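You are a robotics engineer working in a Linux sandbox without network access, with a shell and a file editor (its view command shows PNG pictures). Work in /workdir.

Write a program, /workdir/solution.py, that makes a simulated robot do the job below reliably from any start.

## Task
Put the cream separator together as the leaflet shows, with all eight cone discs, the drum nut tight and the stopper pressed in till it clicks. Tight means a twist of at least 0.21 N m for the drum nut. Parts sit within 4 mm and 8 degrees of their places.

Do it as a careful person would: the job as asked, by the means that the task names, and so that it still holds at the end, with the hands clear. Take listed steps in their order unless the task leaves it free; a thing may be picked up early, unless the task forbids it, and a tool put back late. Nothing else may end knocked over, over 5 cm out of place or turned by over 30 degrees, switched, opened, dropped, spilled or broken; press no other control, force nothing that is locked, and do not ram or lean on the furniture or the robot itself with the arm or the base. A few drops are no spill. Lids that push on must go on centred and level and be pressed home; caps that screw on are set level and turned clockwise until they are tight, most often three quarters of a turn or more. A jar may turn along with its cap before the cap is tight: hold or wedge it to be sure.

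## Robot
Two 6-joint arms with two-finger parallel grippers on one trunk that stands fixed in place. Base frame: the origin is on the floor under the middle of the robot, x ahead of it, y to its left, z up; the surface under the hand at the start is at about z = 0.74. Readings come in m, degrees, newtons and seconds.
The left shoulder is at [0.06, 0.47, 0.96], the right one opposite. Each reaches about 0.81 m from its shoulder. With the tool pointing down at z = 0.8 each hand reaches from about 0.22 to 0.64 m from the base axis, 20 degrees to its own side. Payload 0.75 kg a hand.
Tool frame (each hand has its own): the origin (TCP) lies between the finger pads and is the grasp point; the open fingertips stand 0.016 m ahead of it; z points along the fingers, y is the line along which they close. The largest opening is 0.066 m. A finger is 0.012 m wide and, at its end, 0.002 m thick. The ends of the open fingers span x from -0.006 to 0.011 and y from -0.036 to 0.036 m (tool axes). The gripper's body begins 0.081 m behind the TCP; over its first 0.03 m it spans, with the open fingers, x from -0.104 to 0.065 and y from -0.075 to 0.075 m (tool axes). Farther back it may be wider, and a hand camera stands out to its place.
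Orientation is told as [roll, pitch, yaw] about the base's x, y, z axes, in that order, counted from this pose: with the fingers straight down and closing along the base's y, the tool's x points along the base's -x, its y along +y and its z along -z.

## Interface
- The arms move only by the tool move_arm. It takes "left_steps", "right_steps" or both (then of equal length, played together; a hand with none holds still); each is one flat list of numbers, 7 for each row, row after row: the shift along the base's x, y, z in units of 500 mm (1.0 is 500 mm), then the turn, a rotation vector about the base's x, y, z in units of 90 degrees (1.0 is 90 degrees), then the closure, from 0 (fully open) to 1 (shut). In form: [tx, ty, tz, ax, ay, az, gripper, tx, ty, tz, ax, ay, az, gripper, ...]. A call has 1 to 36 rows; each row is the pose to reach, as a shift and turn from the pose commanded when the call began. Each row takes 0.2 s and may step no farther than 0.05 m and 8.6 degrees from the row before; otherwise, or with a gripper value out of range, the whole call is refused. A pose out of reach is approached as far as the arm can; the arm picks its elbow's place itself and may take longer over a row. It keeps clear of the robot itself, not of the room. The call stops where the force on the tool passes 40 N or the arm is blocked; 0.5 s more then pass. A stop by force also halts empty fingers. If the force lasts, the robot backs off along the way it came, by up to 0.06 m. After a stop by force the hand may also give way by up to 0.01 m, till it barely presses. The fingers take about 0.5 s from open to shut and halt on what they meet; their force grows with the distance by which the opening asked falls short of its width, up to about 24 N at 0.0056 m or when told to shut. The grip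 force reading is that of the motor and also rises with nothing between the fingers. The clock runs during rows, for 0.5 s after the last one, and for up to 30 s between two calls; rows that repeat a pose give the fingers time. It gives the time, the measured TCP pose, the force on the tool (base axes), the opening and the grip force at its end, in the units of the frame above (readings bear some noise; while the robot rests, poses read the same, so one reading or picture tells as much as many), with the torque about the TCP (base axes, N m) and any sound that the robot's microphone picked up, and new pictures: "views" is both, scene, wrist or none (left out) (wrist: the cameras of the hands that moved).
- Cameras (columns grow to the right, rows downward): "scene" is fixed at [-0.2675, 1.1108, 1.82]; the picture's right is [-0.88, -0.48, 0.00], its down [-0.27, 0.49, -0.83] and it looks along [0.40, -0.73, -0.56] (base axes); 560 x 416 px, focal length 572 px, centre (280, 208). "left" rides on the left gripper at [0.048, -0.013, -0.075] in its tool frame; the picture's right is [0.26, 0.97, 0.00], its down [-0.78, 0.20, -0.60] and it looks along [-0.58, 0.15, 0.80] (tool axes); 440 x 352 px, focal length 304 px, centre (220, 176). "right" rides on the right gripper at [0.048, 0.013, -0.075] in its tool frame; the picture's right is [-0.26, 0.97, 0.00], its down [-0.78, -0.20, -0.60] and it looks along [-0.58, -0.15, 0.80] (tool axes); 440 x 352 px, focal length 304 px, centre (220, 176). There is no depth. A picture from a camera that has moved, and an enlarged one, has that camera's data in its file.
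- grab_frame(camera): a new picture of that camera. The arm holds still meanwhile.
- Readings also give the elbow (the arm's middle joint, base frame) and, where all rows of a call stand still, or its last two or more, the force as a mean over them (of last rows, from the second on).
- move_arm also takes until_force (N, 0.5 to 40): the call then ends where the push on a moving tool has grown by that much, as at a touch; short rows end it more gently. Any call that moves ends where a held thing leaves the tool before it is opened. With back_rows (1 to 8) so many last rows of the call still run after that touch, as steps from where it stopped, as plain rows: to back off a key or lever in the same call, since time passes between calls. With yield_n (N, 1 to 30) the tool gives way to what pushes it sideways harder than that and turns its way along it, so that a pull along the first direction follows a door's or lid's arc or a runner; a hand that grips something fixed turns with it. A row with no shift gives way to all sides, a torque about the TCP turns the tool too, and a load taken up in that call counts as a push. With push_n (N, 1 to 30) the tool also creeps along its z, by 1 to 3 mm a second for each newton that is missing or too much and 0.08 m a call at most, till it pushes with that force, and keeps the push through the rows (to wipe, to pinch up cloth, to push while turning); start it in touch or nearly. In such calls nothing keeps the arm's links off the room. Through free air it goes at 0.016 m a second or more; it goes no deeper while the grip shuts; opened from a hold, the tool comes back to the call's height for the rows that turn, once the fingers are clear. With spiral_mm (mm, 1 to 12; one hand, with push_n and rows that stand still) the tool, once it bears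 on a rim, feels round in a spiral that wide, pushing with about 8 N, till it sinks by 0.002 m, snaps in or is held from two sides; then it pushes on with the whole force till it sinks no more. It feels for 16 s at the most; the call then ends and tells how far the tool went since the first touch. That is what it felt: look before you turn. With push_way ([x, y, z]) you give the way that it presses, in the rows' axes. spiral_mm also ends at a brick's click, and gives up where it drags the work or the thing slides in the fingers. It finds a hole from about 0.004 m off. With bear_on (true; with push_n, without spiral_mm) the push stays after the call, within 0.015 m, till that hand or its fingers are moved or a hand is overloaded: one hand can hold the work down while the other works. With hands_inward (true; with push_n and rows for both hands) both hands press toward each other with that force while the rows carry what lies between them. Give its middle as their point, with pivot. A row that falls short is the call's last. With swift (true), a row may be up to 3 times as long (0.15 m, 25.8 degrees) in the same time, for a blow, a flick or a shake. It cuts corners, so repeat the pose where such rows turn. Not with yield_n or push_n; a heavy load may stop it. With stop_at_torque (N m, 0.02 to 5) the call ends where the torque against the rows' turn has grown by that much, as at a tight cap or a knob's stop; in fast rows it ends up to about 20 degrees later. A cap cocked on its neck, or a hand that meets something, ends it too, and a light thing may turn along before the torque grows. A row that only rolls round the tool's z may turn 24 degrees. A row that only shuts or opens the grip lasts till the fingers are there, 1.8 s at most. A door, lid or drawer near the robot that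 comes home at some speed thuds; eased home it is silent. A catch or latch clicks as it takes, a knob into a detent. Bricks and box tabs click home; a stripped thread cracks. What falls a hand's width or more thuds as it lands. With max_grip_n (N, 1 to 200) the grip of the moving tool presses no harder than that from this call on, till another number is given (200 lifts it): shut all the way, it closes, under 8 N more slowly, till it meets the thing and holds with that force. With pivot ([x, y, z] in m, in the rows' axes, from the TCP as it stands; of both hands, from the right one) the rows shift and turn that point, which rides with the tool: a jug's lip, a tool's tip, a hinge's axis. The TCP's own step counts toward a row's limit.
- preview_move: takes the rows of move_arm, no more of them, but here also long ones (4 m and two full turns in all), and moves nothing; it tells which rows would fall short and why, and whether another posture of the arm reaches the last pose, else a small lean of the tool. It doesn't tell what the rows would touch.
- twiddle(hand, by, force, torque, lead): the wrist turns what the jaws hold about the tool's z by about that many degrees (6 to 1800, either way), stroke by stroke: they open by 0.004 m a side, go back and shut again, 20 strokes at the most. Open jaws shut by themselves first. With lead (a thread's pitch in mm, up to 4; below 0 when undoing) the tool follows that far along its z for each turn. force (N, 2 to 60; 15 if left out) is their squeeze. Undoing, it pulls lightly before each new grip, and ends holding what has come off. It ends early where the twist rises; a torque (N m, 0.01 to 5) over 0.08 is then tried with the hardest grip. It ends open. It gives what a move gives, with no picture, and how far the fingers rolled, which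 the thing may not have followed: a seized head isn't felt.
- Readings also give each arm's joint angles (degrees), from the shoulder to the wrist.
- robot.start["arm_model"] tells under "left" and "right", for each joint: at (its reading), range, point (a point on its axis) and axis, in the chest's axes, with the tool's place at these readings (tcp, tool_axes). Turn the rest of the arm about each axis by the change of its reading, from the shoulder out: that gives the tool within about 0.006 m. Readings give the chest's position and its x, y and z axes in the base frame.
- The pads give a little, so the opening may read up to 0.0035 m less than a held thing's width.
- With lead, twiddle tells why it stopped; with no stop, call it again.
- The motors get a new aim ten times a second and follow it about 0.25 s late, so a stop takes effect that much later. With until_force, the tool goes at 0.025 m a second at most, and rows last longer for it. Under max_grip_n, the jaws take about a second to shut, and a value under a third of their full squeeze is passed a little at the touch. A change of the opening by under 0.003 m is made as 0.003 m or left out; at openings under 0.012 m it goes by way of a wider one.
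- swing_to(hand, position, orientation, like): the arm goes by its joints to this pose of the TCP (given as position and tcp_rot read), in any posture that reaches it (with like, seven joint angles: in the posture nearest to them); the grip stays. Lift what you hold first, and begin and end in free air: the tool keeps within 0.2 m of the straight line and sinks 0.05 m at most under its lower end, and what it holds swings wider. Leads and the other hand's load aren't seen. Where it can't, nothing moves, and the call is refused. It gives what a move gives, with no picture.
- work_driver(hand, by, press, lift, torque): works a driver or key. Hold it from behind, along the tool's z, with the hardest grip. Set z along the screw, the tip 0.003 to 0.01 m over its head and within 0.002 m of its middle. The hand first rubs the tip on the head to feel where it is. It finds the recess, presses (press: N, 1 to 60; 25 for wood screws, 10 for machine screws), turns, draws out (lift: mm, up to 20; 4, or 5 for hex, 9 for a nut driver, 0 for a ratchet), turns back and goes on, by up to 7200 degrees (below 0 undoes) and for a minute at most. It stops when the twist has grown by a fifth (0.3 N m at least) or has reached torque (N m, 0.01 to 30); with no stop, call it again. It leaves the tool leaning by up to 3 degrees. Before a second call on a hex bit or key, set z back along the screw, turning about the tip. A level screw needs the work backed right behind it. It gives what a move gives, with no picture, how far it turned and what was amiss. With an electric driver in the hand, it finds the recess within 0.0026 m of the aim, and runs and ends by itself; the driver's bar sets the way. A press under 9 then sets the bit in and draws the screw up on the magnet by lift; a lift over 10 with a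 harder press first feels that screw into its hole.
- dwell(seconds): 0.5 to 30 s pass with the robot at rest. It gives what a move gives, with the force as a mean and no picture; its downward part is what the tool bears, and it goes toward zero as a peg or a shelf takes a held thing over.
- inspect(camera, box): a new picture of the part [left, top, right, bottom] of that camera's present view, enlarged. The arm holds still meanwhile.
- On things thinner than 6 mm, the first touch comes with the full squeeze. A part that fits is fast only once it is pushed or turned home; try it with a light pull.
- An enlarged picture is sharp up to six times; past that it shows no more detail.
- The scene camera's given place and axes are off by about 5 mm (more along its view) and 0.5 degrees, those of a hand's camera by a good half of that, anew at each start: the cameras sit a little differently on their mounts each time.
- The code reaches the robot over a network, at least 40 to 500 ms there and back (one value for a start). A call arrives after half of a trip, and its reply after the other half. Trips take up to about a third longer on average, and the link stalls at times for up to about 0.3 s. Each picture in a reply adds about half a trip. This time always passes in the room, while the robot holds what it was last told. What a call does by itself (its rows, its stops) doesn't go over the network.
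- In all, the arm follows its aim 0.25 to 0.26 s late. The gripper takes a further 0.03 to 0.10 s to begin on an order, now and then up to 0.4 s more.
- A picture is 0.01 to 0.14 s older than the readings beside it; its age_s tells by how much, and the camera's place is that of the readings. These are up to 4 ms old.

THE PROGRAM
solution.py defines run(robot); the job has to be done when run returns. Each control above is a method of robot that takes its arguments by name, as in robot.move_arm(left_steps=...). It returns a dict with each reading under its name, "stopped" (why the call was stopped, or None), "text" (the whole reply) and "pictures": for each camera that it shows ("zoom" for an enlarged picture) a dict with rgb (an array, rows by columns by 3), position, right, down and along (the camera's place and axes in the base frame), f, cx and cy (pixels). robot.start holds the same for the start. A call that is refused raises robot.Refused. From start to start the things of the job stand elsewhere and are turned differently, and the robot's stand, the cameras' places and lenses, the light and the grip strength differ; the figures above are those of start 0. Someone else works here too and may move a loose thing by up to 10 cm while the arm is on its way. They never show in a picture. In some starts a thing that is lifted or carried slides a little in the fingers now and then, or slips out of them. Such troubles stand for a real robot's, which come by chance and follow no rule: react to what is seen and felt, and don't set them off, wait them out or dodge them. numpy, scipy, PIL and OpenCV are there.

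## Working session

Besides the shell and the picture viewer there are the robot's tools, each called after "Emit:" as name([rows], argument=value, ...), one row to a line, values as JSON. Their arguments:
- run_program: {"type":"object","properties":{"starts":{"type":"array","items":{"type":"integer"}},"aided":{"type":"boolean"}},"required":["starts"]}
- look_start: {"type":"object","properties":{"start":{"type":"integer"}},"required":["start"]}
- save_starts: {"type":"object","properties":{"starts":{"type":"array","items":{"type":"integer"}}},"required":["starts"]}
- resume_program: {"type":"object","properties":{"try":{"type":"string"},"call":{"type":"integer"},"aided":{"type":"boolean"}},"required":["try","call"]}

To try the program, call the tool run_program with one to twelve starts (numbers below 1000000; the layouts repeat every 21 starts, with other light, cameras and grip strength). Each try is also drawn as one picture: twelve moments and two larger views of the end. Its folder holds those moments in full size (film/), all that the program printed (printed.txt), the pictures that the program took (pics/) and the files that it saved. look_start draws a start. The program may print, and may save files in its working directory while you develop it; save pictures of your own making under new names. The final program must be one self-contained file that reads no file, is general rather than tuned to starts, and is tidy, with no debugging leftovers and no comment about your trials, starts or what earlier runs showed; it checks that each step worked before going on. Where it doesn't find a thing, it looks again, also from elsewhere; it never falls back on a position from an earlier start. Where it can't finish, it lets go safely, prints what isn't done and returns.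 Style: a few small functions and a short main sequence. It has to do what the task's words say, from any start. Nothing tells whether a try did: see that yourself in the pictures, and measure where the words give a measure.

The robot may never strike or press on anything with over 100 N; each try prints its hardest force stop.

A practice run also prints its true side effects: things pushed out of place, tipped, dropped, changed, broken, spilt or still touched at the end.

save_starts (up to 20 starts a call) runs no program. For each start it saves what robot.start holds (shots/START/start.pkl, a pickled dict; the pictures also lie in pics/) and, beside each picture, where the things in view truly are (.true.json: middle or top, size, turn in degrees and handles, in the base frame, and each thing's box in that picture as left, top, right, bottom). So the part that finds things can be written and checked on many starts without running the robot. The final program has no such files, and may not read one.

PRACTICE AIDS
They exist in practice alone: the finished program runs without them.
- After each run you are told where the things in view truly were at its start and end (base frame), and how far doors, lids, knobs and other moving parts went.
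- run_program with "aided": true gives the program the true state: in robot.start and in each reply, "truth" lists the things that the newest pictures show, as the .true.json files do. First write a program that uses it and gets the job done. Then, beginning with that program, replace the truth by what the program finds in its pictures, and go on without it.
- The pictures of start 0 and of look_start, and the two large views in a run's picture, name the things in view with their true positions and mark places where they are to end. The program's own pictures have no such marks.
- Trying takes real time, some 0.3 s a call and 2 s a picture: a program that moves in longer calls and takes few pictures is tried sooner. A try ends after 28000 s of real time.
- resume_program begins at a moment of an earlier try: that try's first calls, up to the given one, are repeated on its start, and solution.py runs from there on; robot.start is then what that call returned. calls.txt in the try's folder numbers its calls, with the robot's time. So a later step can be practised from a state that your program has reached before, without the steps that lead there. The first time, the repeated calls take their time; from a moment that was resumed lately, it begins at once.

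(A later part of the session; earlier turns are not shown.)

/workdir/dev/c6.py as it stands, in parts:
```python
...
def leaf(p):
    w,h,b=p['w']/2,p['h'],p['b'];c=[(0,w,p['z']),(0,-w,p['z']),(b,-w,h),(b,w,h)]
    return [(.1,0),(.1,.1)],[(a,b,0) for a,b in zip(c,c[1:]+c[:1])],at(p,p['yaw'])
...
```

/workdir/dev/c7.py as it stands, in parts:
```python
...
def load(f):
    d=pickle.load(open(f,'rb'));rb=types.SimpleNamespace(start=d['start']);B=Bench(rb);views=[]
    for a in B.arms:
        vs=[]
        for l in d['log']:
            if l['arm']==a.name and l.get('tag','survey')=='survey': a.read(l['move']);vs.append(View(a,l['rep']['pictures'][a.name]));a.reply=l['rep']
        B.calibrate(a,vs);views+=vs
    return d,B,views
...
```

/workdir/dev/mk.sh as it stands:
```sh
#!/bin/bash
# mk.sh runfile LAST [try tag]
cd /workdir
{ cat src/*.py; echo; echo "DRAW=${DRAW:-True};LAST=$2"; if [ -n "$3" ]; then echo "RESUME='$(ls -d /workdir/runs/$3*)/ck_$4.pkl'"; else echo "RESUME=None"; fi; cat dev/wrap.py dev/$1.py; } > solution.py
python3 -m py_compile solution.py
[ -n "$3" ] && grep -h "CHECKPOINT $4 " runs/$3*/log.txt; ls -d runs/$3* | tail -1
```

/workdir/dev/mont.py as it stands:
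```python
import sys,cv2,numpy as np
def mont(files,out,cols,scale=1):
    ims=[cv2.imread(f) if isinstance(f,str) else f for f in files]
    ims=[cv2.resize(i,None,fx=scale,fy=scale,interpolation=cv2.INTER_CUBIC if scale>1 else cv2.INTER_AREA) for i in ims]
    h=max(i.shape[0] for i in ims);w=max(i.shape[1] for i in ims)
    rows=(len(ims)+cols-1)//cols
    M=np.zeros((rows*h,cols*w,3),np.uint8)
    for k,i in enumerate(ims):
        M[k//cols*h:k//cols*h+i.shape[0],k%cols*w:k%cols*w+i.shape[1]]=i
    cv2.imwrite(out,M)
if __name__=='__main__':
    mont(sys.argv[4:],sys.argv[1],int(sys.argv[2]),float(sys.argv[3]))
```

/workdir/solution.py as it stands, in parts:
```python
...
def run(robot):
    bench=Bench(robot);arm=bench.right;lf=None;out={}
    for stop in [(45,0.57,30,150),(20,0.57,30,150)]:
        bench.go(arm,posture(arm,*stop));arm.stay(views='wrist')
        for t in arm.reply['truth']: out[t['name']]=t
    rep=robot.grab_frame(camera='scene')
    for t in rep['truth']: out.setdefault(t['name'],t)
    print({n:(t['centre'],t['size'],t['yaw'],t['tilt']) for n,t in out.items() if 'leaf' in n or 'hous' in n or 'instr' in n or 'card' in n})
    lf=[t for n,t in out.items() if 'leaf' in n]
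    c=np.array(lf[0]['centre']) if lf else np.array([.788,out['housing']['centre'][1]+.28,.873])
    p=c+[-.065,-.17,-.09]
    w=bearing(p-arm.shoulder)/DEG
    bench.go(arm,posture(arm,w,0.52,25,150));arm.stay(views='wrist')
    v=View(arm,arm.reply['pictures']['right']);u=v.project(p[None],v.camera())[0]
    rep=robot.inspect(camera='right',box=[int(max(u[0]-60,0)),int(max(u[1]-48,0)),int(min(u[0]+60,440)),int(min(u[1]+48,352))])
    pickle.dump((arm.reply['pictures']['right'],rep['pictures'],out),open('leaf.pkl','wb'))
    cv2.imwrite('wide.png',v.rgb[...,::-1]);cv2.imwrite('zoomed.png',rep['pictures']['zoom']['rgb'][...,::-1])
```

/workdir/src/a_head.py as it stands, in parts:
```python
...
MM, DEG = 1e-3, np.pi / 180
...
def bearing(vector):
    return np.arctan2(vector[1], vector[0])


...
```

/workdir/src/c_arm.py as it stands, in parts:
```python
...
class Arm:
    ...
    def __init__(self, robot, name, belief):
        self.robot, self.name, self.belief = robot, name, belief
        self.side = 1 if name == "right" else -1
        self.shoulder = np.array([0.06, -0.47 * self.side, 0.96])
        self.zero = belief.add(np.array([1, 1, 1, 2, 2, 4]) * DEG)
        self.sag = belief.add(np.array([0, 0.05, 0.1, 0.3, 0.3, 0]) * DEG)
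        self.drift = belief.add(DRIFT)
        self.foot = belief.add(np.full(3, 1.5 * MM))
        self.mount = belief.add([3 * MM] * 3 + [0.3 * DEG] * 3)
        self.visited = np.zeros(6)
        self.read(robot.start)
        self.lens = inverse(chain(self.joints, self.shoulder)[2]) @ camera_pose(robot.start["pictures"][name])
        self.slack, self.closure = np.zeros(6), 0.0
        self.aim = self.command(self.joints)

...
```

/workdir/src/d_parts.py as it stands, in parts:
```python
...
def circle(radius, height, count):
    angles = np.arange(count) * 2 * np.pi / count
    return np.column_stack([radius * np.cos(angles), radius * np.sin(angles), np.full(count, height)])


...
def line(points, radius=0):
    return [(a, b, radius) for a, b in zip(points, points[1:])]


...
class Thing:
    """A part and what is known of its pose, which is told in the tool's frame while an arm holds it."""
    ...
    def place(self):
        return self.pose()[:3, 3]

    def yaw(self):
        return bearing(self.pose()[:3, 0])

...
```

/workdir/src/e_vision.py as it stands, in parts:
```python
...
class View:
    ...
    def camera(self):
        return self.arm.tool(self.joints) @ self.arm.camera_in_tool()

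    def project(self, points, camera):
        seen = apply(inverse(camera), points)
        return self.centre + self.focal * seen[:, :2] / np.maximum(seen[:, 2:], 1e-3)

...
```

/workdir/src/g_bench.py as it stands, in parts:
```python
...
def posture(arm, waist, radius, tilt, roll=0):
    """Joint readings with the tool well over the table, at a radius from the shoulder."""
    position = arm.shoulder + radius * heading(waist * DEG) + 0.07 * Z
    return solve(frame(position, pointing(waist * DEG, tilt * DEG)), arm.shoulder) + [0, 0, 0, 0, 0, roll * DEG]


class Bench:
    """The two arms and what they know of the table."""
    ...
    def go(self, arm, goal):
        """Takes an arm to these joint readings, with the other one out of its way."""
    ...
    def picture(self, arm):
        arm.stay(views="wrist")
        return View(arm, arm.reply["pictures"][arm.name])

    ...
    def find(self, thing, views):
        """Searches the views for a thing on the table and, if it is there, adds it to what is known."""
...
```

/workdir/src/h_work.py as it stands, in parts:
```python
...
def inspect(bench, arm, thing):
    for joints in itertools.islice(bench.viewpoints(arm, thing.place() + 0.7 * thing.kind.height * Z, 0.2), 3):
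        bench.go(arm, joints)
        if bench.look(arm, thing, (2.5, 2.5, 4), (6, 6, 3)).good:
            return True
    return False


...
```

Emit:
run_program(starts=[0,5,6,7,8,9], aided=true)

```text
start 0: the program crashed; ended at 16 s after 6 calls; force stops 0; side effects: none; picture: runs/025_start0/film.png
truly, at the start (base frame, m): drum base middle [0.257, -0.197, 0.787], turned -101.0 degrees; sealing ring middle [0.329, -0.301, 0.754], turned -83.0 degrees; disc carrier middle [0.436, -0.054, 0.769], turned -20.0 degrees; cone disc middle [0.239, 0.172, 0.771], turned -88.0 degrees; cone disc middle [0.243, 0.086, 0.771], turned -88.0 degrees; cone disc middle [0.246, 0.0, 0.771], turned -88.0 degrees; cone disc middle [0.25, -0.086, 0.771], turned -88.0 degrees; cone disc middle [0.325, 0.175, 0.771], turned -88.0 degrees; cone disc middle [0.329, 0.089, 0.771], turned -88.0 degrees; cone disc middle [0.332, 0.003, 0.771], turned -88.0 degrees; cone disc middle [0.336, -0.083, 0.771], turned -88.0 degrees; necked top disc middle [0.615, -0.008, 0.759], turned -7.0 degrees; drum hood middle [0.486, 0.125, 0.777], turned -179.0 degrees; skim milk spout middle [0.352, -0.483, 0.779], turned 139.0 degrees; cream spout middle [0.707, -0.306, 0.756], turned 31.0 degrees; float chamber middle [0.38, -0.819, 0.76], turned -28.0 degrees
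truly, at the end (base frame, m): drum base middle [0.257, -0.197, 0.787], turned -101.0 degrees; sealing ring middle [0.329, -0.301, 0.754], turned -83.0 degrees; disc carrier middle [0.436, -0.054, 0.769], turned -20.0 degrees; cone disc middle [0.239, 0.172, 0.771], turned -88.0 degrees; cone disc middle [0.243, 0.086, 0.771], turned -88.0 degrees; cone disc middle [0.246, 0.0, 0.771], turned -88.0 degrees; cone disc middle [0.325, 0.175, 0.771], turned -88.0 degrees; cone disc middle [0.329, 0.089, 0.771], turned -88.0 degrees; cone disc middle [0.332, 0.003, 0.771], turned -88.0 degrees; necked top disc middle [0.615, -0.008, 0.759], turned -7.0 degrees; drum hood middle [0.486, 0.125, 0.777], turned -179.0 degrees; skim milk spout middle [0.352, -0.483, 0.779], turned 139.0 degrees; cream spout middle [0.707, -0.306, 0.756], turned 31.0 degrees; float chamber middle [0.38, -0.819, 0.76], turned -28.0 degrees; milk tank middle [0.645, -0.622, 0.785], turned 45.0 degrees; drum nut middle [0.591, -0.152, 0.746], turned 88.0 degrees
{}
Traceback (most recent call last):
  File "solution.py", line 1527, in run
    c=np.array(lf[0]['centre']) if lf else np.array([.788,out['housing']['centre'][1]+.28,.873])
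                                                          ~~~^^^^^^^^^^^
KeyError: 'housing'

start 5: the program crashed; ended at 15 s after 6 calls; force stops 0; side effects: none; picture: runs/025_start5/film.png
truly, at the start (base frame, m): drum base middle [0.333, -0.158, 0.787], turned 173.0 degrees; sealing ring middle [0.315, -0.269, 0.754], turned -83.0 degrees; disc carrier middle [0.63, -0.027, 0.769], turned -141.0 degrees; cone disc middle [0.299, 0.247, 0.771], turned -88.0 degrees; cone disc middle [0.302, 0.161, 0.771], turned -88.0 degrees; cone disc middle [0.305, 0.075, 0.771], turned -88.0 degrees; cone disc middle [0.308, -0.011, 0.771], turned -88.0 degrees; cone disc middle [0.385, 0.25, 0.771], turned -88.0 degrees; cone disc middle [0.388, 0.164, 0.771], turned -88.0 degrees; cone disc middle [0.391, 0.078, 0.771], turned -88.0 degrees; cone disc middle [0.394, -0.008, 0.771], turned -88.0 degrees; necked top disc middle [0.611, 0.083, 0.759], turned -138.0 degrees; drum hood middle [0.528, 0.243, 0.777], turned 42.0 degrees; skim milk spout middle [0.343, -0.425, 0.779], turned -103.0 degrees; cream spout middle [0.531, -0.449, 0.756], turned -128.0 degrees; float chamber middle [0.347, -0.714, 0.76], turned -51.0 degrees
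truly, at the end (base frame, m): drum base middle [0.333, -0.158, 0.787], turned 173.0 degrees; sealing ring middle [0.315, -0.269, 0.754], turned -83.0 degrees; disc carrier middle [0.63, -0.027, 0.769], turned -141.0 degrees; cone disc middle [0.299, 0.247, 0.771], turned -88.0 degrees; cone disc middle [0.302, 0.161, 0.771], turned -88.0 degrees; cone disc middle [0.305, 0.075, 0.771], turned -88.0 degrees; cone disc middle [0.308, -0.011, 0.771], turned -88.0 degrees; cone disc middle [0.385, 0.25, 0.771], turned -88.0 degrees; cone disc middle [0.388, 0.164, 0.771], turned -88.0 degrees; cone disc middle [0.391, 0.078, 0.771], turned -88.0 degrees; cone disc middle [0.394, -0.008, 0.771], turned -88.0 degrees; necked top disc middle [0.611, 0.083, 0.759], turned -138.0 degrees; drum hood middle [0.528, 0.243, 0.777], turned 42.0 degrees; skim milk spout middle [0.343, -0.425, 0.779], turned -103.0 degrees; cream spout middle [0.531, -0.449, 0.756], turned -128.0 degrees; float chamber middle [0.347, -0.714, 0.76], turned -51.0 degrees
{}
Traceback (most recent call last):
  File "solution.py", line 1527, in run
    c=np.array(lf[0]['centre']) if lf else np.array([.788,out['housing']['centre'][1]+.28,.873])
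                                                          ~~~^^^^^^^^^^^
KeyError: 'housing'

start 6: the program crashed; ended at 14 s after 6 calls; force stops 0; side effects: none; picture: runs/025_start6/film.png
truly, at the start (base frame, m): drum base middle [0.326, -0.103, 0.787], turned -84.0 degrees; sealing ring middle [0.333, -0.22, 0.754], turned -104.0 degrees; disc carrier middle [0.588, -0.086, 0.769], turned 115.0 degrees; cone disc middle [0.247, 0.266, 0.771], turned -89.0 degrees; cone disc middle [0.248, 0.18, 0.771], turned -89.0 degrees; cone disc middle [0.249, 0.094, 0.771], turned -89.0 degrees; cone disc middle [0.251, 0.008, 0.771], turned -89.0 degrees; cone disc middle [0.333, 0.267, 0.771], turned -89.0 degrees; cone disc middle [0.334, 0.181, 0.771], turned -89.0 degrees; cone disc middle [0.335, 0.095, 0.771], turned -89.0 degrees; cone disc middle [0.337, 0.009, 0.771], turned -89.0 degrees; necked top disc middle [0.495, -0.014, 0.759], turned -1.0 degrees; drum hood middle [0.44, 0.189, 0.777], turned 71.0 degrees; skim milk spout middle [0.289, -0.422, 0.779], turned -66.0 degrees; cream spout middle [0.449, -0.359, 0.756], turned -88.0 degrees; float chamber middle [0.469, -0.621, 0.76], turned 59.0 degrees
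truly, at the end (base frame, m): drum base middle [0.326, -0.103, 0.787], turned -84.0 degrees; sealing ring middle [0.333, -0.22, 0.754], turned -104.0 degrees; disc carrier middle [0.588, -0.086, 0.769], turned 115.0 degrees; cone disc middle [0.247, 0.266, 0.771], turned -89.0 degrees; cone disc middle [0.248, 0.18, 0.771], turned -89.0 degrees; cone disc middle [0.249, 0.094, 0.771], turned -89.0 degrees; cone disc middle [0.251, 0.008, 0.771], turned -89.0 degrees; cone disc middle [0.333, 0.267, 0.771], turned -89.0 degrees; cone disc middle [0.334, 0.181, 0.771], turned -89.0 degrees; cone disc middle [0.335, 0.095, 0.771], turned -89.0 degrees; cone disc middle [0.337, 0.009, 0.771], turned -89.0 degrees; necked top disc middle [0.495, -0.014, 0.759], turned -1.0 degrees; drum hood middle [0.44, 0.189, 0.777], turned 71.0 degrees; skim milk spout middle [0.289, -0.422, 0.779], turned -66.0 degrees; cream spout middle [0.449, -0.359, 0.756], turned -88.0 degrees; float chamber middle [0.469, -0.621, 0.76], turned 59.0 degrees
{}
Traceback (most recent call last):
  File "solution.py", line 1527, in run
    c=np.array(lf[0]['centre']) if lf else np.array([.788,out['housing']['centre'][1]+.28,.873])
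                                                          ~~~^^^^^^^^^^^
KeyError: 'housing'

start 7: the program crashed; ended at 15 s after 6 calls; force stops 0; side effects: none; picture: runs/025_start7/film.png
truly, at the start (base frame, m): drum base middle [0.259, -0.193, 0.787], turned 4.0 degrees; sealing ring middle [0.297, -0.328, 0.754], turned -106.0 degrees; disc carrier middle [0.672, -0.29, 0.769], turned 58.0 degrees; cone disc middle [0.258, 0.212, 0.771], turned -88.0 degrees; cone disc middle [0.26, 0.126, 0.771], turned -88.0 degrees; cone disc middle [0.263, 0.04, 0.771], turned -88.0 degrees; cone disc middle [0.265, -0.046, 0.771], turned -88.0 degrees; cone disc middle [0.344, 0.215, 0.771], turned -88.0 degrees; cone disc middle [0.346, 0.129, 0.771], turned -88.0 degrees; cone disc middle [0.349, 0.043, 0.771], turned -88.0 degrees; cone disc middle [0.351, -0.043, 0.771], turned -88.0 degrees; necked top disc middle [0.449, 0.263, 0.759], turned -134.0 degrees; drum hood middle [0.464, -0.066, 0.777], turned -55.0 degrees; skim milk spout middle [0.28, -0.523, 0.779], turned -89.0 degrees; cream spout middle [0.471, -0.436, 0.756], turned -13.0 degrees; float chamber middle [0.421, -0.785, 0.76], turned 96.0 degrees
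truly, at the end (base frame, m): drum base middle [0.259, -0.193, 0.787], turned 4.0 degrees; sealing ring middle [0.297, -0.328, 0.754], turned -106.0 degrees; disc carrier middle [0.672, -0.29, 0.769], turned 58.0 degrees; cone disc middle [0.258, 0.212, 0.771], turned -88.0 degrees; cone disc middle [0.26, 0.126, 0.771], turned -88.0 degrees; cone disc middle [0.263, 0.04, 0.771], turned -88.0 degrees; cone disc middle [0.265, -0.046, 0.771], turned -88.0 degrees; cone disc middle [0.344, 0.215, 0.771], turned -88.0 degrees; cone disc middle [0.346, 0.129, 0.771], turned -88.0 degrees; cone disc middle [0.349, 0.043, 0.771], turned -88.0 degrees; cone disc middle [0.351, -0.043, 0.771], turned -88.0 degrees; necked top disc middle [0.449, 0.263, 0.759], turned -134.0 degrees; drum hood middle [0.464, -0.066, 0.777], turned -55.0 degrees; skim milk spout middle [0.28, -0.523, 0.779], turned -89.0 degrees; cream spout middle [0.471, -0.436, 0.756], turned -13.0 degrees; float chamber middle [0.421, -0.785, 0.76], turned 96.0 degrees
{}
Traceback (most recent call last):
  File "solution.py", line 1527, in run
    c=np.array(lf[0]['centre']) if lf else np.array([.788,out['housing']['centre'][1]+.28,.873])
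                                                          ~~~^^^^^^^^^^^
KeyError: 'housing'

start 8: the program crashed; ended at 16 s after 6 calls; force stops 0; side effects: none; picture: runs/025_start8/film.png
truly, at the start (base frame, m): drum base middle [0.315, -0.116, 0.787], turned -99.0 degrees; sealing ring middle [0.271, -0.215, 0.754], turned -88.0 degrees; disc carrier middle [0.632, -0.179, 0.769], turned -62.0 degrees; cone disc middle [0.248, 0.249, 0.771], turned -89.0 degrees; cone disc middle [0.249, 0.163, 0.771], turned -89.0 degrees; cone disc middle [0.251, 0.077, 0.771], turned -89.0 degrees; cone disc middle [0.253, -0.009, 0.771], turned -89.0 degrees; cone disc middle [0.334, 0.251, 0.771], turned -89.0 degrees; cone disc middle [0.335, 0.165, 0.771], turned -89.0 degrees; cone disc middle [0.337, 0.079, 0.771], turned -89.0 degrees; cone disc middle [0.339, -0.007, 0.771], turned -89.0 degrees; necked top disc middle [0.556, 0.006, 0.759], turned -94.0 degrees; drum hood middle [0.487, 0.137, 0.777], turned -108.0 degrees; skim milk spout middle [0.278, -0.362, 0.779], turned -91.0 degrees; cream spout middle [0.435, -0.373, 0.756], turned -82.0 degrees; float chamber middle [0.39, -0.578, 0.76], turned -34.0 degrees
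truly, at the end (base frame, m): drum base middle [0.315, -0.116, 0.787], turned -99.0 degrees; sealing ring middle [0.271, -0.215, 0.754], turned -88.0 degrees; disc carrier middle [0.632, -0.179, 0.769], turned -62.0 degrees; cone disc middle [0.248, 0.249, 0.771], turned -89.0 degrees; cone disc middle [0.249, 0.163, 0.771], turned -89.0 degrees; cone disc middle [0.253, -0.009, 0.771], turned -89.0 degrees; cone disc middle [0.334, 0.251, 0.771], turned -89.0 degrees; cone disc middle [0.339, -0.007, 0.771], turned -89.0 degrees; necked top disc middle [0.556, 0.006, 0.759], turned -94.0 degrees; drum hood middle [0.487, 0.137, 0.777], turned -108.0 degrees; skim milk spout middle [0.278, -0.362, 0.779], turned -91.0 degrees; cream spout middle [0.435, -0.373, 0.756], turned -82.0 degrees; float chamber middle [0.39, -0.578, 0.76], turned -34.0 degrees; milk float middle [0.599, 0.128, 0.749], turned -141.0 degrees; milk tank middle [0.675, -0.662, 0.785], turned 64.0 degrees; drum nut middle [0.595, -0.274, 0.746], turned -59.0 degrees
{}
Traceback (most recent call last):
  File "solution.py", line 1527, in run
    c=np.array(lf[0]['centre']) if lf else np.array([.788,out['housing']['centre'][1]+.28,.873])
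                                                          ~~~^^^^^^^^^^^
KeyError: 'housing'

start 9: the program crashed; ended at 14 s after 6 calls; force stops 0; side effects: none; picture: runs/025_start9/film.png
truly, at the start (base frame, m): drum base middle [0.316, -0.115, 0.787], turned -155.0 degrees; sealing ring middle [0.384, -0.252, 0.754], turned -73.0 degrees; disc carrier middle [0.675, -0.261, 0.769], turned 102.0 degrees; cone disc middle [0.308, 0.262, 0.771], turned -90.0 degrees; cone disc middle [0.308, 0.176, 0.771], turned -90.0 degrees; cone disc middle [0.308, 0.09, 0.771], turned -90.0 degrees; cone disc middle [0.309, 0.004, 0.771], turned -90.0 degrees; cone disc middle [0.394, 0.263, 0.771], turned -90.0 degrees; cone disc middle [0.394, 0.177, 0.771], turned -90.0 degrees; cone disc middle [0.394, 0.091, 0.771], turned -90.0 degrees; cone disc middle [0.395, 0.005, 0.771], turned -90.0 degrees; necked top disc middle [0.562, 0.011, 0.759], turned -43.0 degrees; drum hood middle [0.659, 0.136, 0.777], turned 51.0 degrees; skim milk spout middle [0.352, -0.429, 0.779], turned -87.0 degrees; cream spout middle [0.553, -0.396, 0.756], turned -81.0 degrees; float chamber middle [0.392, -0.621, 0.76], turned 13.0 degrees
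truly, at the end (base frame, m): drum base middle [0.316, -0.115, 0.787], turned -155.0 degrees; sealing ring middle [0.384, -0.252, 0.754], turned -73.0 degrees; disc carrier middle [0.675, -0.261, 0.769], turned 102.0 degrees; cone disc middle [0.308, 0.262, 0.771], turned -90.0 degrees; cone disc middle [0.308, 0.176, 0.771], turned -90.0 degrees; cone disc middle [0.308, 0.09, 0.771], turned -90.0 degrees; cone disc middle [0.309, 0.004, 0.771], turned -90.0 degrees; cone disc middle [0.394, 0.263, 0.771], turned -90.0 degrees; cone disc middle [0.394, 0.177, 0.771], turned -90.0 degrees; cone disc middle [0.394, 0.091, 0.771], turned -90.0 degrees; cone disc middle [0.395, 0.005, 0.771], turned -90.0 degrees; necked top disc middle [0.562, 0.011, 0.759], turned -43.0 degrees; drum hood middle [0.659, 0.136, 0.777], turned 51.0 degrees; skim milk spout middle [0.352, -0.429, 0.779], turned -87.0 degrees; cream spout middle [0.553, -0.396, 0.756], turned -81.0 degrees; float chamber middle [0.392, -0.621, 0.76], turned 13.0 degrees
{}
Traceback (most recent call last):
  File "solution.py", line 1527, in run
    c=np.array(lf[0]['centre']) if lf else np.array([.788,out['housing']['centre'][1]+.28,.873])
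                                                          ~~~^^^^^^^^^^^
KeyError: 'housing'
```

```bash
cd /workdir; cat > dev/r5.py <<'E'
def run(robot):
    bench=Bench(robot);arm=bench.right;views=[]
    for stop in [(16,0.5,0),(38,0.5,0),(60,0.5,0),(45,0.57,30,150),(20,0.57,30,150)]:
        bench.go(arm,posture(arm,*stop));views.append(bench.picture(arm))
    h=Thing('housing',np.eye(4),bench.belief);bench.find(h,views)
    p=np.array([.723,h.place()[1]+.11,.785])
    w=bearing(p-arm.shoulder)/DEG
    pose=None
    for joints in [posture(arm,w,min(np.hypot(*(p-arm.shoulder)[:2])-.12,.64),35,0)]:
        bench.go(arm,joints);v=bench.picture(arm);u=v.project(p[None],v.camera())[0]
    z=[]
    for du in (0,):
        u=np.clip(u,[80,64],[360,288])
        rep=robot.inspect(camera='right',box=[int(u[0]-80),int(u[1]-64),int(u[0]+80),int(u[1]+64)])
    tr=[t for t in rep.get('truth',[])+arm.reply.get('truth',[]) if 'leaf' in t['name']]
    print(h.place().round(3),round(h.yaw()/DEG),[(t['centre'],t['size'],t['yaw']) for t in tr[:1]])
    pickle.dump((v.pic,rep['pictures'],v.camera(),h.pose()),open('leaf.pkl','wb'))
    cv2.imwrite('wide.png',v.rgb[...,::-1]);cv2.imwrite('zoomed.png',rep['pictures']['zoom']['rgb'][...,::-1])
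E
dev/mk.sh r5 0
```

```text
runs/025_start9
```

Emit:
run_program(starts=[0,5,7,9], aided=true)

```text
start 0: the program ran to its end; ended at 40 s after 14 calls; force stops 0; side effects: none; picture: runs/026_start0/film.png
truly, at the start (base frame, m): drum base middle [0.257, -0.197, 0.787], turned -101.0 degrees; sealing ring middle [0.329, -0.301, 0.754], turned -83.0 degrees; disc carrier middle [0.436, -0.054, 0.769], turned -20.0 degrees; cone disc middle [0.239, 0.172, 0.771], turned -88.0 degrees; cone disc middle [0.243, 0.086, 0.771], turned -88.0 degrees; cone disc middle [0.246, 0.0, 0.771], turned -88.0 degrees; cone disc middle [0.25, -0.086, 0.771], turned -88.0 degrees; cone disc middle [0.325, 0.175, 0.771], turned -88.0 degrees; cone disc middle [0.329, 0.089, 0.771], turned -88.0 degrees; cone disc middle [0.332, 0.003, 0.771], turned -88.0 degrees; cone disc middle [0.336, -0.083, 0.771], turned -88.0 degrees; necked top disc middle [0.615, -0.008, 0.759], turned -7.0 degrees; drum hood middle [0.486, 0.125, 0.777], turned -179.0 degrees; skim milk spout middle [0.352, -0.483, 0.779], turned 139.0 degrees; cream spout middle [0.707, -0.306, 0.756], turned 31.0 degrees; float chamber middle [0.38, -0.819, 0.76], turned -28.0 degrees
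truly, at the end (base frame, m): drum base middle [0.257, -0.197, 0.787], turned -101.0 degrees; sealing ring middle [0.329, -0.301, 0.754], turned -83.0 degrees; disc carrier middle [0.436, -0.054, 0.769], turned -20.0 degrees; cone disc middle [0.239, 0.172, 0.771], turned -88.0 degrees; cone disc middle [0.243, 0.086, 0.771], turned -88.0 degrees; cone disc middle [0.246, 0.0, 0.771], turned -88.0 degrees; cone disc middle [0.325, 0.175, 0.771], turned -88.0 degrees; cone disc middle [0.329, 0.089, 0.771], turned -88.0 degrees; cone disc middle [0.332, 0.003, 0.771], turned -88.0 degrees; necked top disc middle [0.615, -0.008, 0.759], turned -7.0 degrees; drum hood middle [0.486, 0.125, 0.777], turned -179.0 degrees; skim milk spout middle [0.352, -0.483, 0.779], turned 139.0 degrees; cream spout middle [0.707, -0.306, 0.756], turned 31.0 degrees; float chamber middle [0.38, -0.819, 0.76], turned -28.0 degrees; milk tank middle [0.645, -0.622, 0.785], turned 45.0 degrees; drum nut middle [0.591, -0.152, 0.746], turned 88.0 degrees
[ 0.5 -0.2  0.7] 0 []

start 5: the program ran to its end; ended at 39 s after 14 calls; force stops 0; side effects: none; picture: runs/026_start5/film.png
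truly, at the start (base frame, m): drum base middle [0.333, -0.158, 0.787], turned 173.0 degrees; sealing ring middle [0.315, -0.269, 0.754], turned -83.0 degrees; disc carrier middle [0.63, -0.027, 0.769], turned -141.0 degrees; cone disc middle [0.299, 0.247, 0.771], turned -88.0 degrees; cone disc middle [0.302, 0.161, 0.771], turned -88.0 degrees; cone disc middle [0.305, 0.075, 0.771], turned -88.0 degrees; cone disc middle [0.308, -0.011, 0.771], turned -88.0 degrees; cone disc middle [0.385, 0.25, 0.771], turned -88.0 degrees; cone disc middle [0.388, 0.164, 0.771], turned -88.0 degrees; cone disc middle [0.391, 0.078, 0.771], turned -88.0 degrees; cone disc middle [0.394, -0.008, 0.771], turned -88.0 degrees; necked top disc middle [0.611, 0.083, 0.759], turned -138.0 degrees; drum hood middle [0.528, 0.243, 0.777], turned 42.0 degrees; skim milk spout middle [0.343, -0.425, 0.779], turned -103.0 degrees; cream spout middle [0.531, -0.449, 0.756], turned -128.0 degrees; float chamber middle [0.347, -0.714, 0.76], turned -51.0 degrees
truly, at the end (base frame, m): drum base middle [0.333, -0.158, 0.787], turned 173.0 degrees; sealing ring middle [0.315, -0.269, 0.754], turned -83.0 degrees; disc carrier middle [0.63, -0.027, 0.769], turned -141.0 degrees; cone disc middle [0.299, 0.247, 0.771], turned -88.0 degrees; cone disc middle [0.302, 0.161, 0.771], turned -88.0 degrees; cone disc middle [0.305, 0.075, 0.771], turned -88.0 degrees; cone disc middle [0.308, -0.011, 0.771], turned -88.0 degrees; cone disc middle [0.385, 0.25, 0.771], turned -88.0 degrees; cone disc middle [0.388, 0.164, 0.771], turned -88.0 degrees; cone disc middle [0.391, 0.078, 0.771], turned -88.0 degrees; cone disc middle [0.394, -0.008, 0.771], turned -88.0 degrees; necked top disc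 middle [0.611, 0.083, 0.759], turned -138.0 degrees; drum hood middle [0.528, 0.243, 0.777], turned 42.0 degrees; skim milk spout middle [0.343, -0.425, 0.779], turned -103.0 degrees; cream spout middle [0.531, -0.449, 0.756], turned -128.0 degrees; float chamber middle [0.347, -0.714, 0.76], turned -51.0 degrees
[ 0.5 -0.2  0.7] 1 []

start 7: the program ran to its end; ended at 37 s after 14 calls; force stops 0; side effects: none; picture: runs/026_start7/film.png
truly, at the start (base frame, m): drum base middle [0.259, -0.193, 0.787], turned 4.0 degrees; sealing ring middle [0.297, -0.328, 0.754], turned -106.0 degrees; disc carrier middle [0.672, -0.29, 0.769], turned 58.0 degrees; cone disc middle [0.258, 0.212, 0.771], turned -88.0 degrees; cone disc middle [0.26, 0.126, 0.771], turned -88.0 degrees; cone disc middle [0.263, 0.04, 0.771], turned -88.0 degrees; cone disc middle [0.265, -0.046, 0.771], turned -88.0 degrees; cone disc middle [0.344, 0.215, 0.771], turned -88.0 degrees; cone disc middle [0.346, 0.129, 0.771], turned -88.0 degrees; cone disc middle [0.349, 0.043, 0.771], turned -88.0 degrees; cone disc middle [0.351, -0.043, 0.771], turned -88.0 degrees; necked top disc middle [0.449, 0.263, 0.759], turned -134.0 degrees; drum hood middle [0.464, -0.066, 0.777], turned -55.0 degrees; skim milk spout middle [0.28, -0.523, 0.779], turned -89.0 degrees; cream spout middle [0.471, -0.436, 0.756], turned -13.0 degrees; float chamber middle [0.421, -0.785, 0.76], turned 96.0 degrees
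truly, at the end (base frame, m): drum base middle [0.259, -0.193, 0.787], turned 4.0 degrees; sealing ring middle [0.297, -0.328, 0.754], turned -106.0 degrees; disc carrier middle [0.672, -0.29, 0.769], turned 58.0 degrees; cone disc middle [0.258, 0.212, 0.771], turned -88.0 degrees; cone disc middle [0.26, 0.126, 0.771], turned -88.0 degrees; cone disc middle [0.263, 0.04, 0.771], turned -88.0 degrees; cone disc middle [0.265, -0.046, 0.771], turned -88.0 degrees; cone disc middle [0.344, 0.215, 0.771], turned -88.0 degrees; cone disc middle [0.346, 0.129, 0.771], turned -88.0 degrees; cone disc middle [0.349, 0.043, 0.771], turned -88.0 degrees; cone disc middle [0.351, -0.043, 0.771], turned -88.0 degrees; necked top disc middle [0.449, 0.263, 0.759], turned -134.0 degrees; drum hood middle [0.464, -0.066, 0.777], turned -55.0 degrees; skim milk spout middle [0.28, -0.523, 0.779], turned -89.0 degrees; cream spout middle [0.471, -0.436, 0.756], turned -13.0 degrees; float chamber middle [0.421, -0.785, 0.76], turned 96.0 degrees
[ 0.5 -0.3  0.7] 0 []

start 9: the program ran to its end; ended at 36 s after 14 calls; force stops 0; side effects: none; picture: runs/026_start9/film.png
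truly, at the start (base frame, m): drum base middle [0.316, -0.115, 0.787], turned -155.0 degrees; sealing ring middle [0.384, -0.252, 0.754], turned -73.0 degrees; disc carrier middle [0.675, -0.261, 0.769], turned 102.0 degrees; cone disc middle [0.308, 0.262, 0.771], turned -90.0 degrees; cone disc middle [0.308, 0.176, 0.771], turned -90.0 degrees; cone disc middle [0.308, 0.09, 0.771], turned -90.0 degrees; cone disc middle [0.309, 0.004, 0.771], turned -90.0 degrees; cone disc middle [0.394, 0.263, 0.771], turned -90.0 degrees; cone disc middle [0.394, 0.177, 0.771], turned -90.0 degrees; cone disc middle [0.394, 0.091, 0.771], turned -90.0 degrees; cone disc middle [0.395, 0.005, 0.771], turned -90.0 degrees; necked top disc middle [0.562, 0.011, 0.759], turned -43.0 degrees; drum hood middle [0.659, 0.136, 0.777], turned 51.0 degrees; skim milk spout middle [0.352, -0.429, 0.779], turned -87.0 degrees; cream spout middle [0.553, -0.396, 0.756], turned -81.0 degrees; float chamber middle [0.392, -0.621, 0.76], turned 13.0 degrees
truly, at the end (base frame, m): drum base middle [0.316, -0.115, 0.787], turned -155.0 degrees; sealing ring middle [0.384, -0.252, 0.754], turned -73.0 degrees; disc carrier middle [0.675, -0.261, 0.769], turned 102.0 degrees; cone disc middle [0.308, 0.262, 0.771], turned -90.0 degrees; cone disc middle [0.308, 0.176, 0.771], turned -90.0 degrees; cone disc middle [0.308, 0.09, 0.771], turned -90.0 degrees; cone disc middle [0.309, 0.004, 0.771], turned -90.0 degrees; cone disc middle [0.394, 0.263, 0.771], turned -90.0 degrees; cone disc middle [0.394, 0.177, 0.771], turned -90.0 degrees; cone disc middle [0.394, 0.091, 0.771], turned -90.0 degrees; cone disc middle [0.395, 0.005, 0.771], turned -90.0 degrees; necked top disc middle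 [0.562, 0.011, 0.759], turned -43.0 degrees; drum hood middle [0.659, 0.136, 0.777], turned 51.0 degrees; skim milk spout middle [0.352, -0.429, 0.779], turned -87.0 degrees; cream spout middle [0.553, -0.396, 0.756], turned -81.0 degrees; float chamber middle [0.392, -0.621, 0.76], turned 13.0 degrees
[ 0.5 -0.2  0.7] 0 []
```

```bash
cd /workdir; python3 dev/mont.py dev/m.png 4 1 runs/026_start{0,5,7,9}/wide.png runs/026_start{0,5,7,9}/zoomed.png; python3 -c "
import cv2;print(cv2.imread('runs/026_start0/zoomed.png').shape)"
```

```text
(352, 440, 3)
```

View /workdir/dev/m.png

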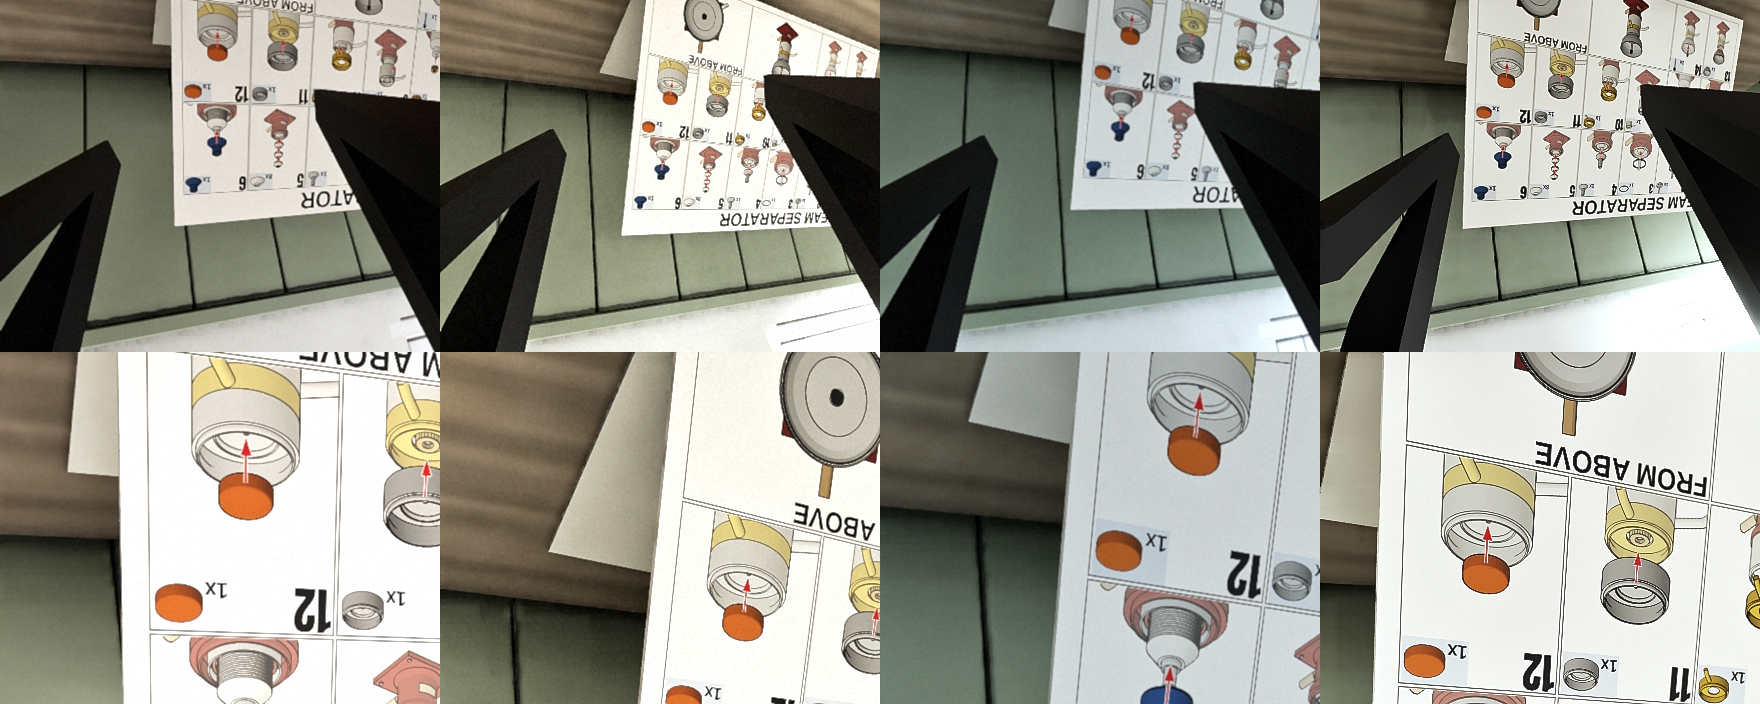

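```bash
cd /workdir; sed -i 's/-.12,.64),35,0)/-.10,.58),12,0)/; s/p=np.array(\[.723,h.place()\[1\]+.11,.785\])/p=np.array([.735,h.place()[1]+.13,.785])/' dev/r5.py; dev/mk.sh r5 0
```

```text
runs/026_start9
```

Emit:
run_program(starts=[5,7], aided=true)

```text
start 5: the program ran to its end; ended at 39 s after 14 calls; force stops 0; side effects: none; picture: runs/027_start5/film.png
truly, at the start (base frame, m): drum base middle [0.333, -0.158, 0.787], turned 173.0 degrees; sealing ring middle [0.315, -0.269, 0.754], turned -83.0 degrees; disc carrier middle [0.63, -0.027, 0.769], turned -141.0 degrees; cone disc middle [0.299, 0.247, 0.771], turned -88.0 degrees; cone disc middle [0.302, 0.161, 0.771], turned -88.0 degrees; cone disc middle [0.305, 0.075, 0.771], turned -88.0 degrees; cone disc middle [0.308, -0.011, 0.771], turned -88.0 degrees; cone disc middle [0.385, 0.25, 0.771], turned -88.0 degrees; cone disc middle [0.388, 0.164, 0.771], turned -88.0 degrees; cone disc middle [0.391, 0.078, 0.771], turned -88.0 degrees; cone disc middle [0.394, -0.008, 0.771], turned -88.0 degrees; necked top disc middle [0.611, 0.083, 0.759], turned -138.0 degrees; drum hood middle [0.528, 0.243, 0.777], turned 42.0 degrees; skim milk spout middle [0.343, -0.425, 0.779], turned -103.0 degrees; cream spout middle [0.531, -0.449, 0.756], turned -128.0 degrees; float chamber middle [0.347, -0.714, 0.76], turned -51.0 degrees
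truly, at the end (base frame, m): drum base middle [0.333, -0.158, 0.787], turned 173.0 degrees; sealing ring middle [0.315, -0.269, 0.754], turned -83.0 degrees; disc carrier middle [0.63, -0.027, 0.769], turned -141.0 degrees; cone disc middle [0.299, 0.247, 0.771], turned -88.0 degrees; cone disc middle [0.302, 0.161, 0.771], turned -88.0 degrees; cone disc middle [0.305, 0.075, 0.771], turned -88.0 degrees; cone disc middle [0.308, -0.011, 0.771], turned -88.0 degrees; cone disc middle [0.385, 0.25, 0.771], turned -88.0 degrees; cone disc middle [0.388, 0.164, 0.771], turned -88.0 degrees; cone disc middle [0.391, 0.078, 0.771], turned -88.0 degrees; cone disc middle [0.394, -0.008, 0.771], turned -88.0 degrees; necked top disc middle [0.611, 0.083, 0.759], turned -138.0 degrees; drum hood middle [0.528, 0.243, 0.777], turned 42.0 degrees; skim milk spout middle [0.343, -0.425, 0.779], turned -103.0 degrees; cream spout middle [0.531, -0.449, 0.756], turned -128.0 degrees; float chamber middle [0.347, -0.714, 0.76], turned -51.0 degrees
[ 0.5 -0.2  0.7] 1 []

start 7: the program ran to its end; ended at 37 s after 14 calls; force stops 0; side effects: none; picture: runs/027_start7/film.png
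truly, at the start (base frame, m): drum base middle [0.259, -0.193, 0.787], turned 4.0 degrees; sealing ring middle [0.297, -0.328, 0.754], turned -106.0 degrees; disc carrier middle [0.672, -0.29, 0.769], turned 58.0 degrees; cone disc middle [0.258, 0.212, 0.771], turned -88.0 degrees; cone disc middle [0.26, 0.126, 0.771], turned -88.0 degrees; cone disc middle [0.263, 0.04, 0.771], turned -88.0 degrees; cone disc middle [0.265, -0.046, 0.771], turned -88.0 degrees; cone disc middle [0.344, 0.215, 0.771], turned -88.0 degrees; cone disc middle [0.346, 0.129, 0.771], turned -88.0 degrees; cone disc middle [0.349, 0.043, 0.771], turned -88.0 degrees; cone disc middle [0.351, -0.043, 0.771], turned -88.0 degrees; necked top disc middle [0.449, 0.263, 0.759], turned -134.0 degrees; drum hood middle [0.464, -0.066, 0.777], turned -55.0 degrees; skim milk spout middle [0.28, -0.523, 0.779], turned -89.0 degrees; cream spout middle [0.471, -0.436, 0.756], turned -13.0 degrees; float chamber middle [0.421, -0.785, 0.76], turned 96.0 degrees
truly, at the end (base frame, m): drum base middle [0.259, -0.193, 0.787], turned 4.0 degrees; sealing ring middle [0.297, -0.328, 0.754], turned -106.0 degrees; disc carrier middle [0.672, -0.29, 0.769], turned 58.0 degrees; cone disc middle [0.258, 0.212, 0.771], turned -88.0 degrees; cone disc middle [0.26, 0.126, 0.771], turned -88.0 degrees; cone disc middle [0.263, 0.04, 0.771], turned -88.0 degrees; cone disc middle [0.265, -0.046, 0.771], turned -88.0 degrees; cone disc middle [0.344, 0.215, 0.771], turned -88.0 degrees; cone disc middle [0.346, 0.129, 0.771], turned -88.0 degrees; cone disc middle [0.349, 0.043, 0.771], turned -88.0 degrees; cone disc middle [0.351, -0.043, 0.771], turned -88.0 degrees; necked top disc middle [0.449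, 0.263, 0.759], turned -134.0 degrees; drum hood middle [0.464, -0.066, 0.777], turned -55.0 degrees; skim milk spout middle [0.28, -0.523, 0.779], turned -89.0 degrees; cream spout middle [0.471, -0.436, 0.756], turned -13.0 degrees; float chamber middle [0.421, -0.785, 0.76], turned 96.0 degrees
[ 0.5 -0.3  0.7] 0 []
```

```bash
cd /workdir; python3 dev/mont.py dev/m.png 2 1.5 runs/027_start{5,7}/wide.png runs/027_start{5,7}/zoomed.png
```

```text
(no output)
```

View /workdir/dev/m.png

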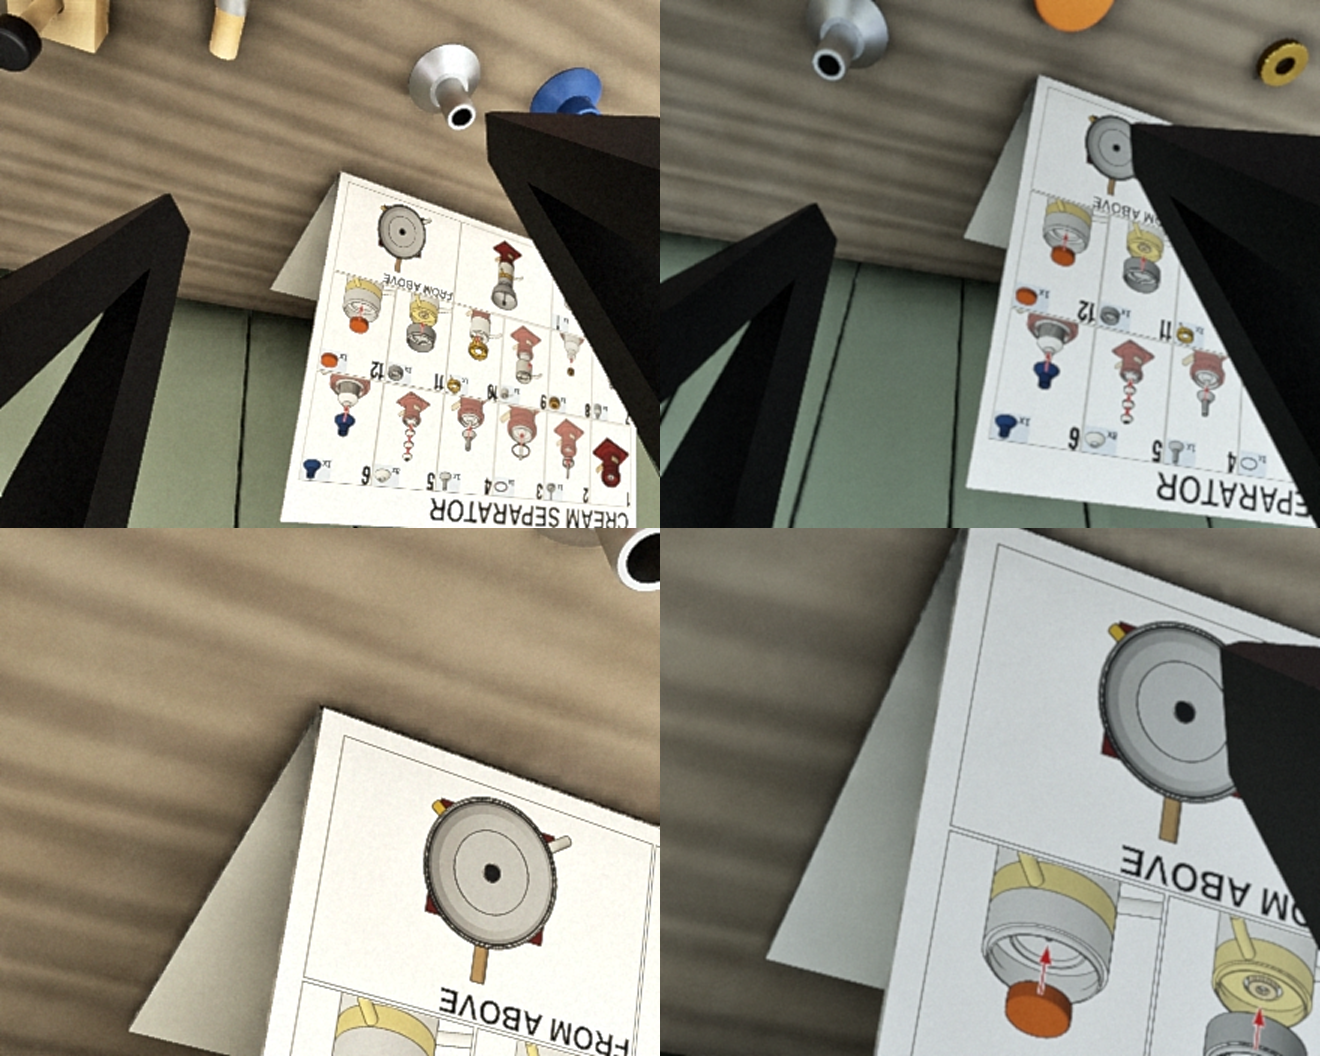

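```bash
cd /workdir; cat > dev/lf.py <<'E'
import pickle,cv2,numpy as np
from scipy.spatial.transform import Rotation as R
pic,z,cam,h=pickle.load(open('runs/027_start5/leaf.pkl','rb'));z=z['zoom']
K=np.array([[z['f'],0,z['cx']-.5],[0,z['f'],z['cy']-.5],[0,0,1]])
ray=lambda p:np.linalg.inv(K)@[p[0]/1.5,(p[1]-528)/1.5,1]
a,b,c=ray((345,737)),ray((655,846)),ray((303,981))
d=ray((501,1055))
# horizontal direction: intersection of planes a-b and c-d
hdir=np.cross(np.cross(a,b),np.cross(c,d));hdir/=np.linalg.norm(hdir)
v=np.cross(np.cross(a,c),hdir);v/=np.linalg.norm(v)
n=np.cross(hdir,v);print(cam[:3,:3]@hdir,cam[:3,:3]@v,cam[:3,:3]@n)
o=ray((492,873));o=o/abs(o@n)
s=.0006
if (K@(o+hdir*.01))[0]/(o+hdir*.01)[2]>(K@o)[0]/o[2]: hdir=-hdir
if (K@(o+v*.01))[1]/(o+v*.01)[2]>(K@o)[1]/o[2]: v=-v
H=K@np.column_stack([hdir*s,v*s,o-400*s*(hdir+v)])
im=cv2.warpPerspective(z['rgb'][...,::-1],H,(800,800),flags=cv2.WARP_INVERSE_MAP|cv2.INTER_CUBIC)
for ang in (0,120,125,130,135,-120,-125,-130,-135):
    t=np.radians(ang);cv2.line(im,(int(400-290*np.sin(t)),int(400-290*np.cos(t))),(int(400-380*np.sin(t)),int(400-380*np.cos(t))),(255,0,0),1)
cv2.circle(im,(400,400),3,(0,0,255),-1)
cv2.imwrite('dev/m.png',im)
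E
python3 dev/lf.py
```

```text
[ 0.190721   -0.90469609 -0.38098621] [ 0.90882402  0.30942573 -0.27981175] [ 0.37103153 -0.29288344  0.88122352]
```

View /workdir/dev/m.png

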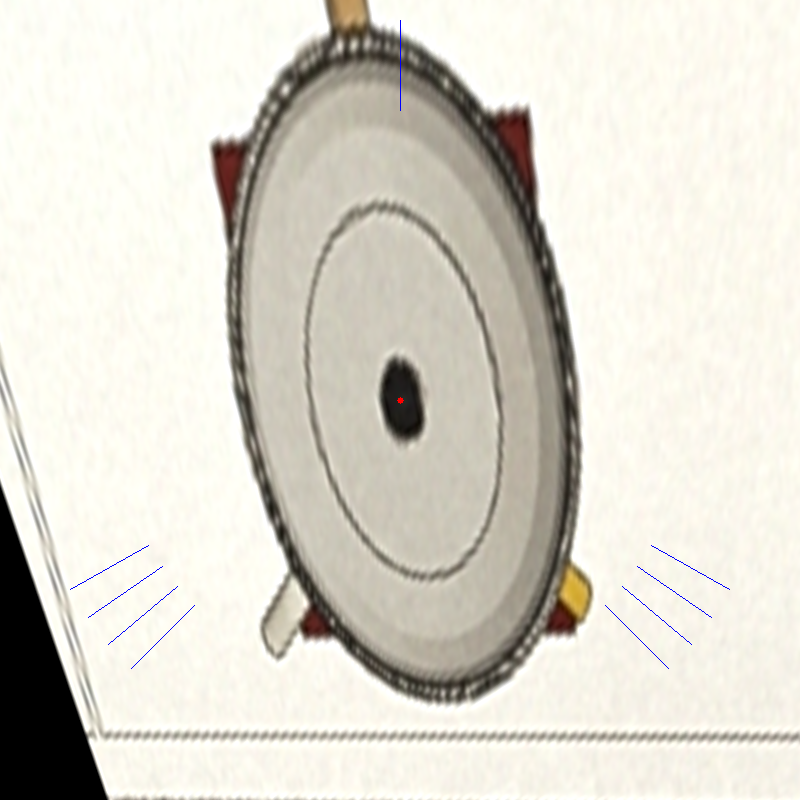

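```bash
cd /workdir; python3 - <<'E'
import cv2,numpy as np
src=np.float32([(212,146),(528,108),(573,631),(304,636)]);dst=np.float32([(69.5,79.5),(69.5,-79.5),(-69.5,-79.5),(-69.5,79.5)])
H=cv2.getPerspectiveTransform(src,dst)
P=cv2.perspectiveTransform(np.float32([[(402,400),(270,648),(298,588),(587,612),(566,574),(350,25),(345,0)]]),H)[0]
print(P.round(1));print(np.degrees(np.arctan2(*(P-P[0]).T[::-1])).round(1),np.hypot(*(P-P[0]).T).round(1))
S=np.array([[0,-2.8,400],[-2.8,0,400],[0,0,1]])
im=cv2.warpPerspective(cv2.imread('dev/m.png'),S@H,(800,800),flags=cv2.INTER_CUBIC)
for ang in (0,120,125,130,-120,-125,-130):
    t=np.radians(ang);cv2.line(im,(int(400-200*np.sin(t)),int(400-200*np.cos(t))),(int(400-400*np.sin(t)),int(400-400*np.cos(t))),(0,160,0),1)
cv2.imwrite('dev/m2.png',im)
E
```

```text
[[  0.7   0.4]
 [-73.4 102.3]
 [-53.7  77.7]
 [-63.6 -88.2]
 [-51.7 -78.4]
 [ 92.4   0.4]
 [ 97.9   1.1]]
[   0.   126.   125.1 -126.  -123.7    0.     0.5] [  0.  126.   94.5 109.4  94.6  91.7  97.1]
```

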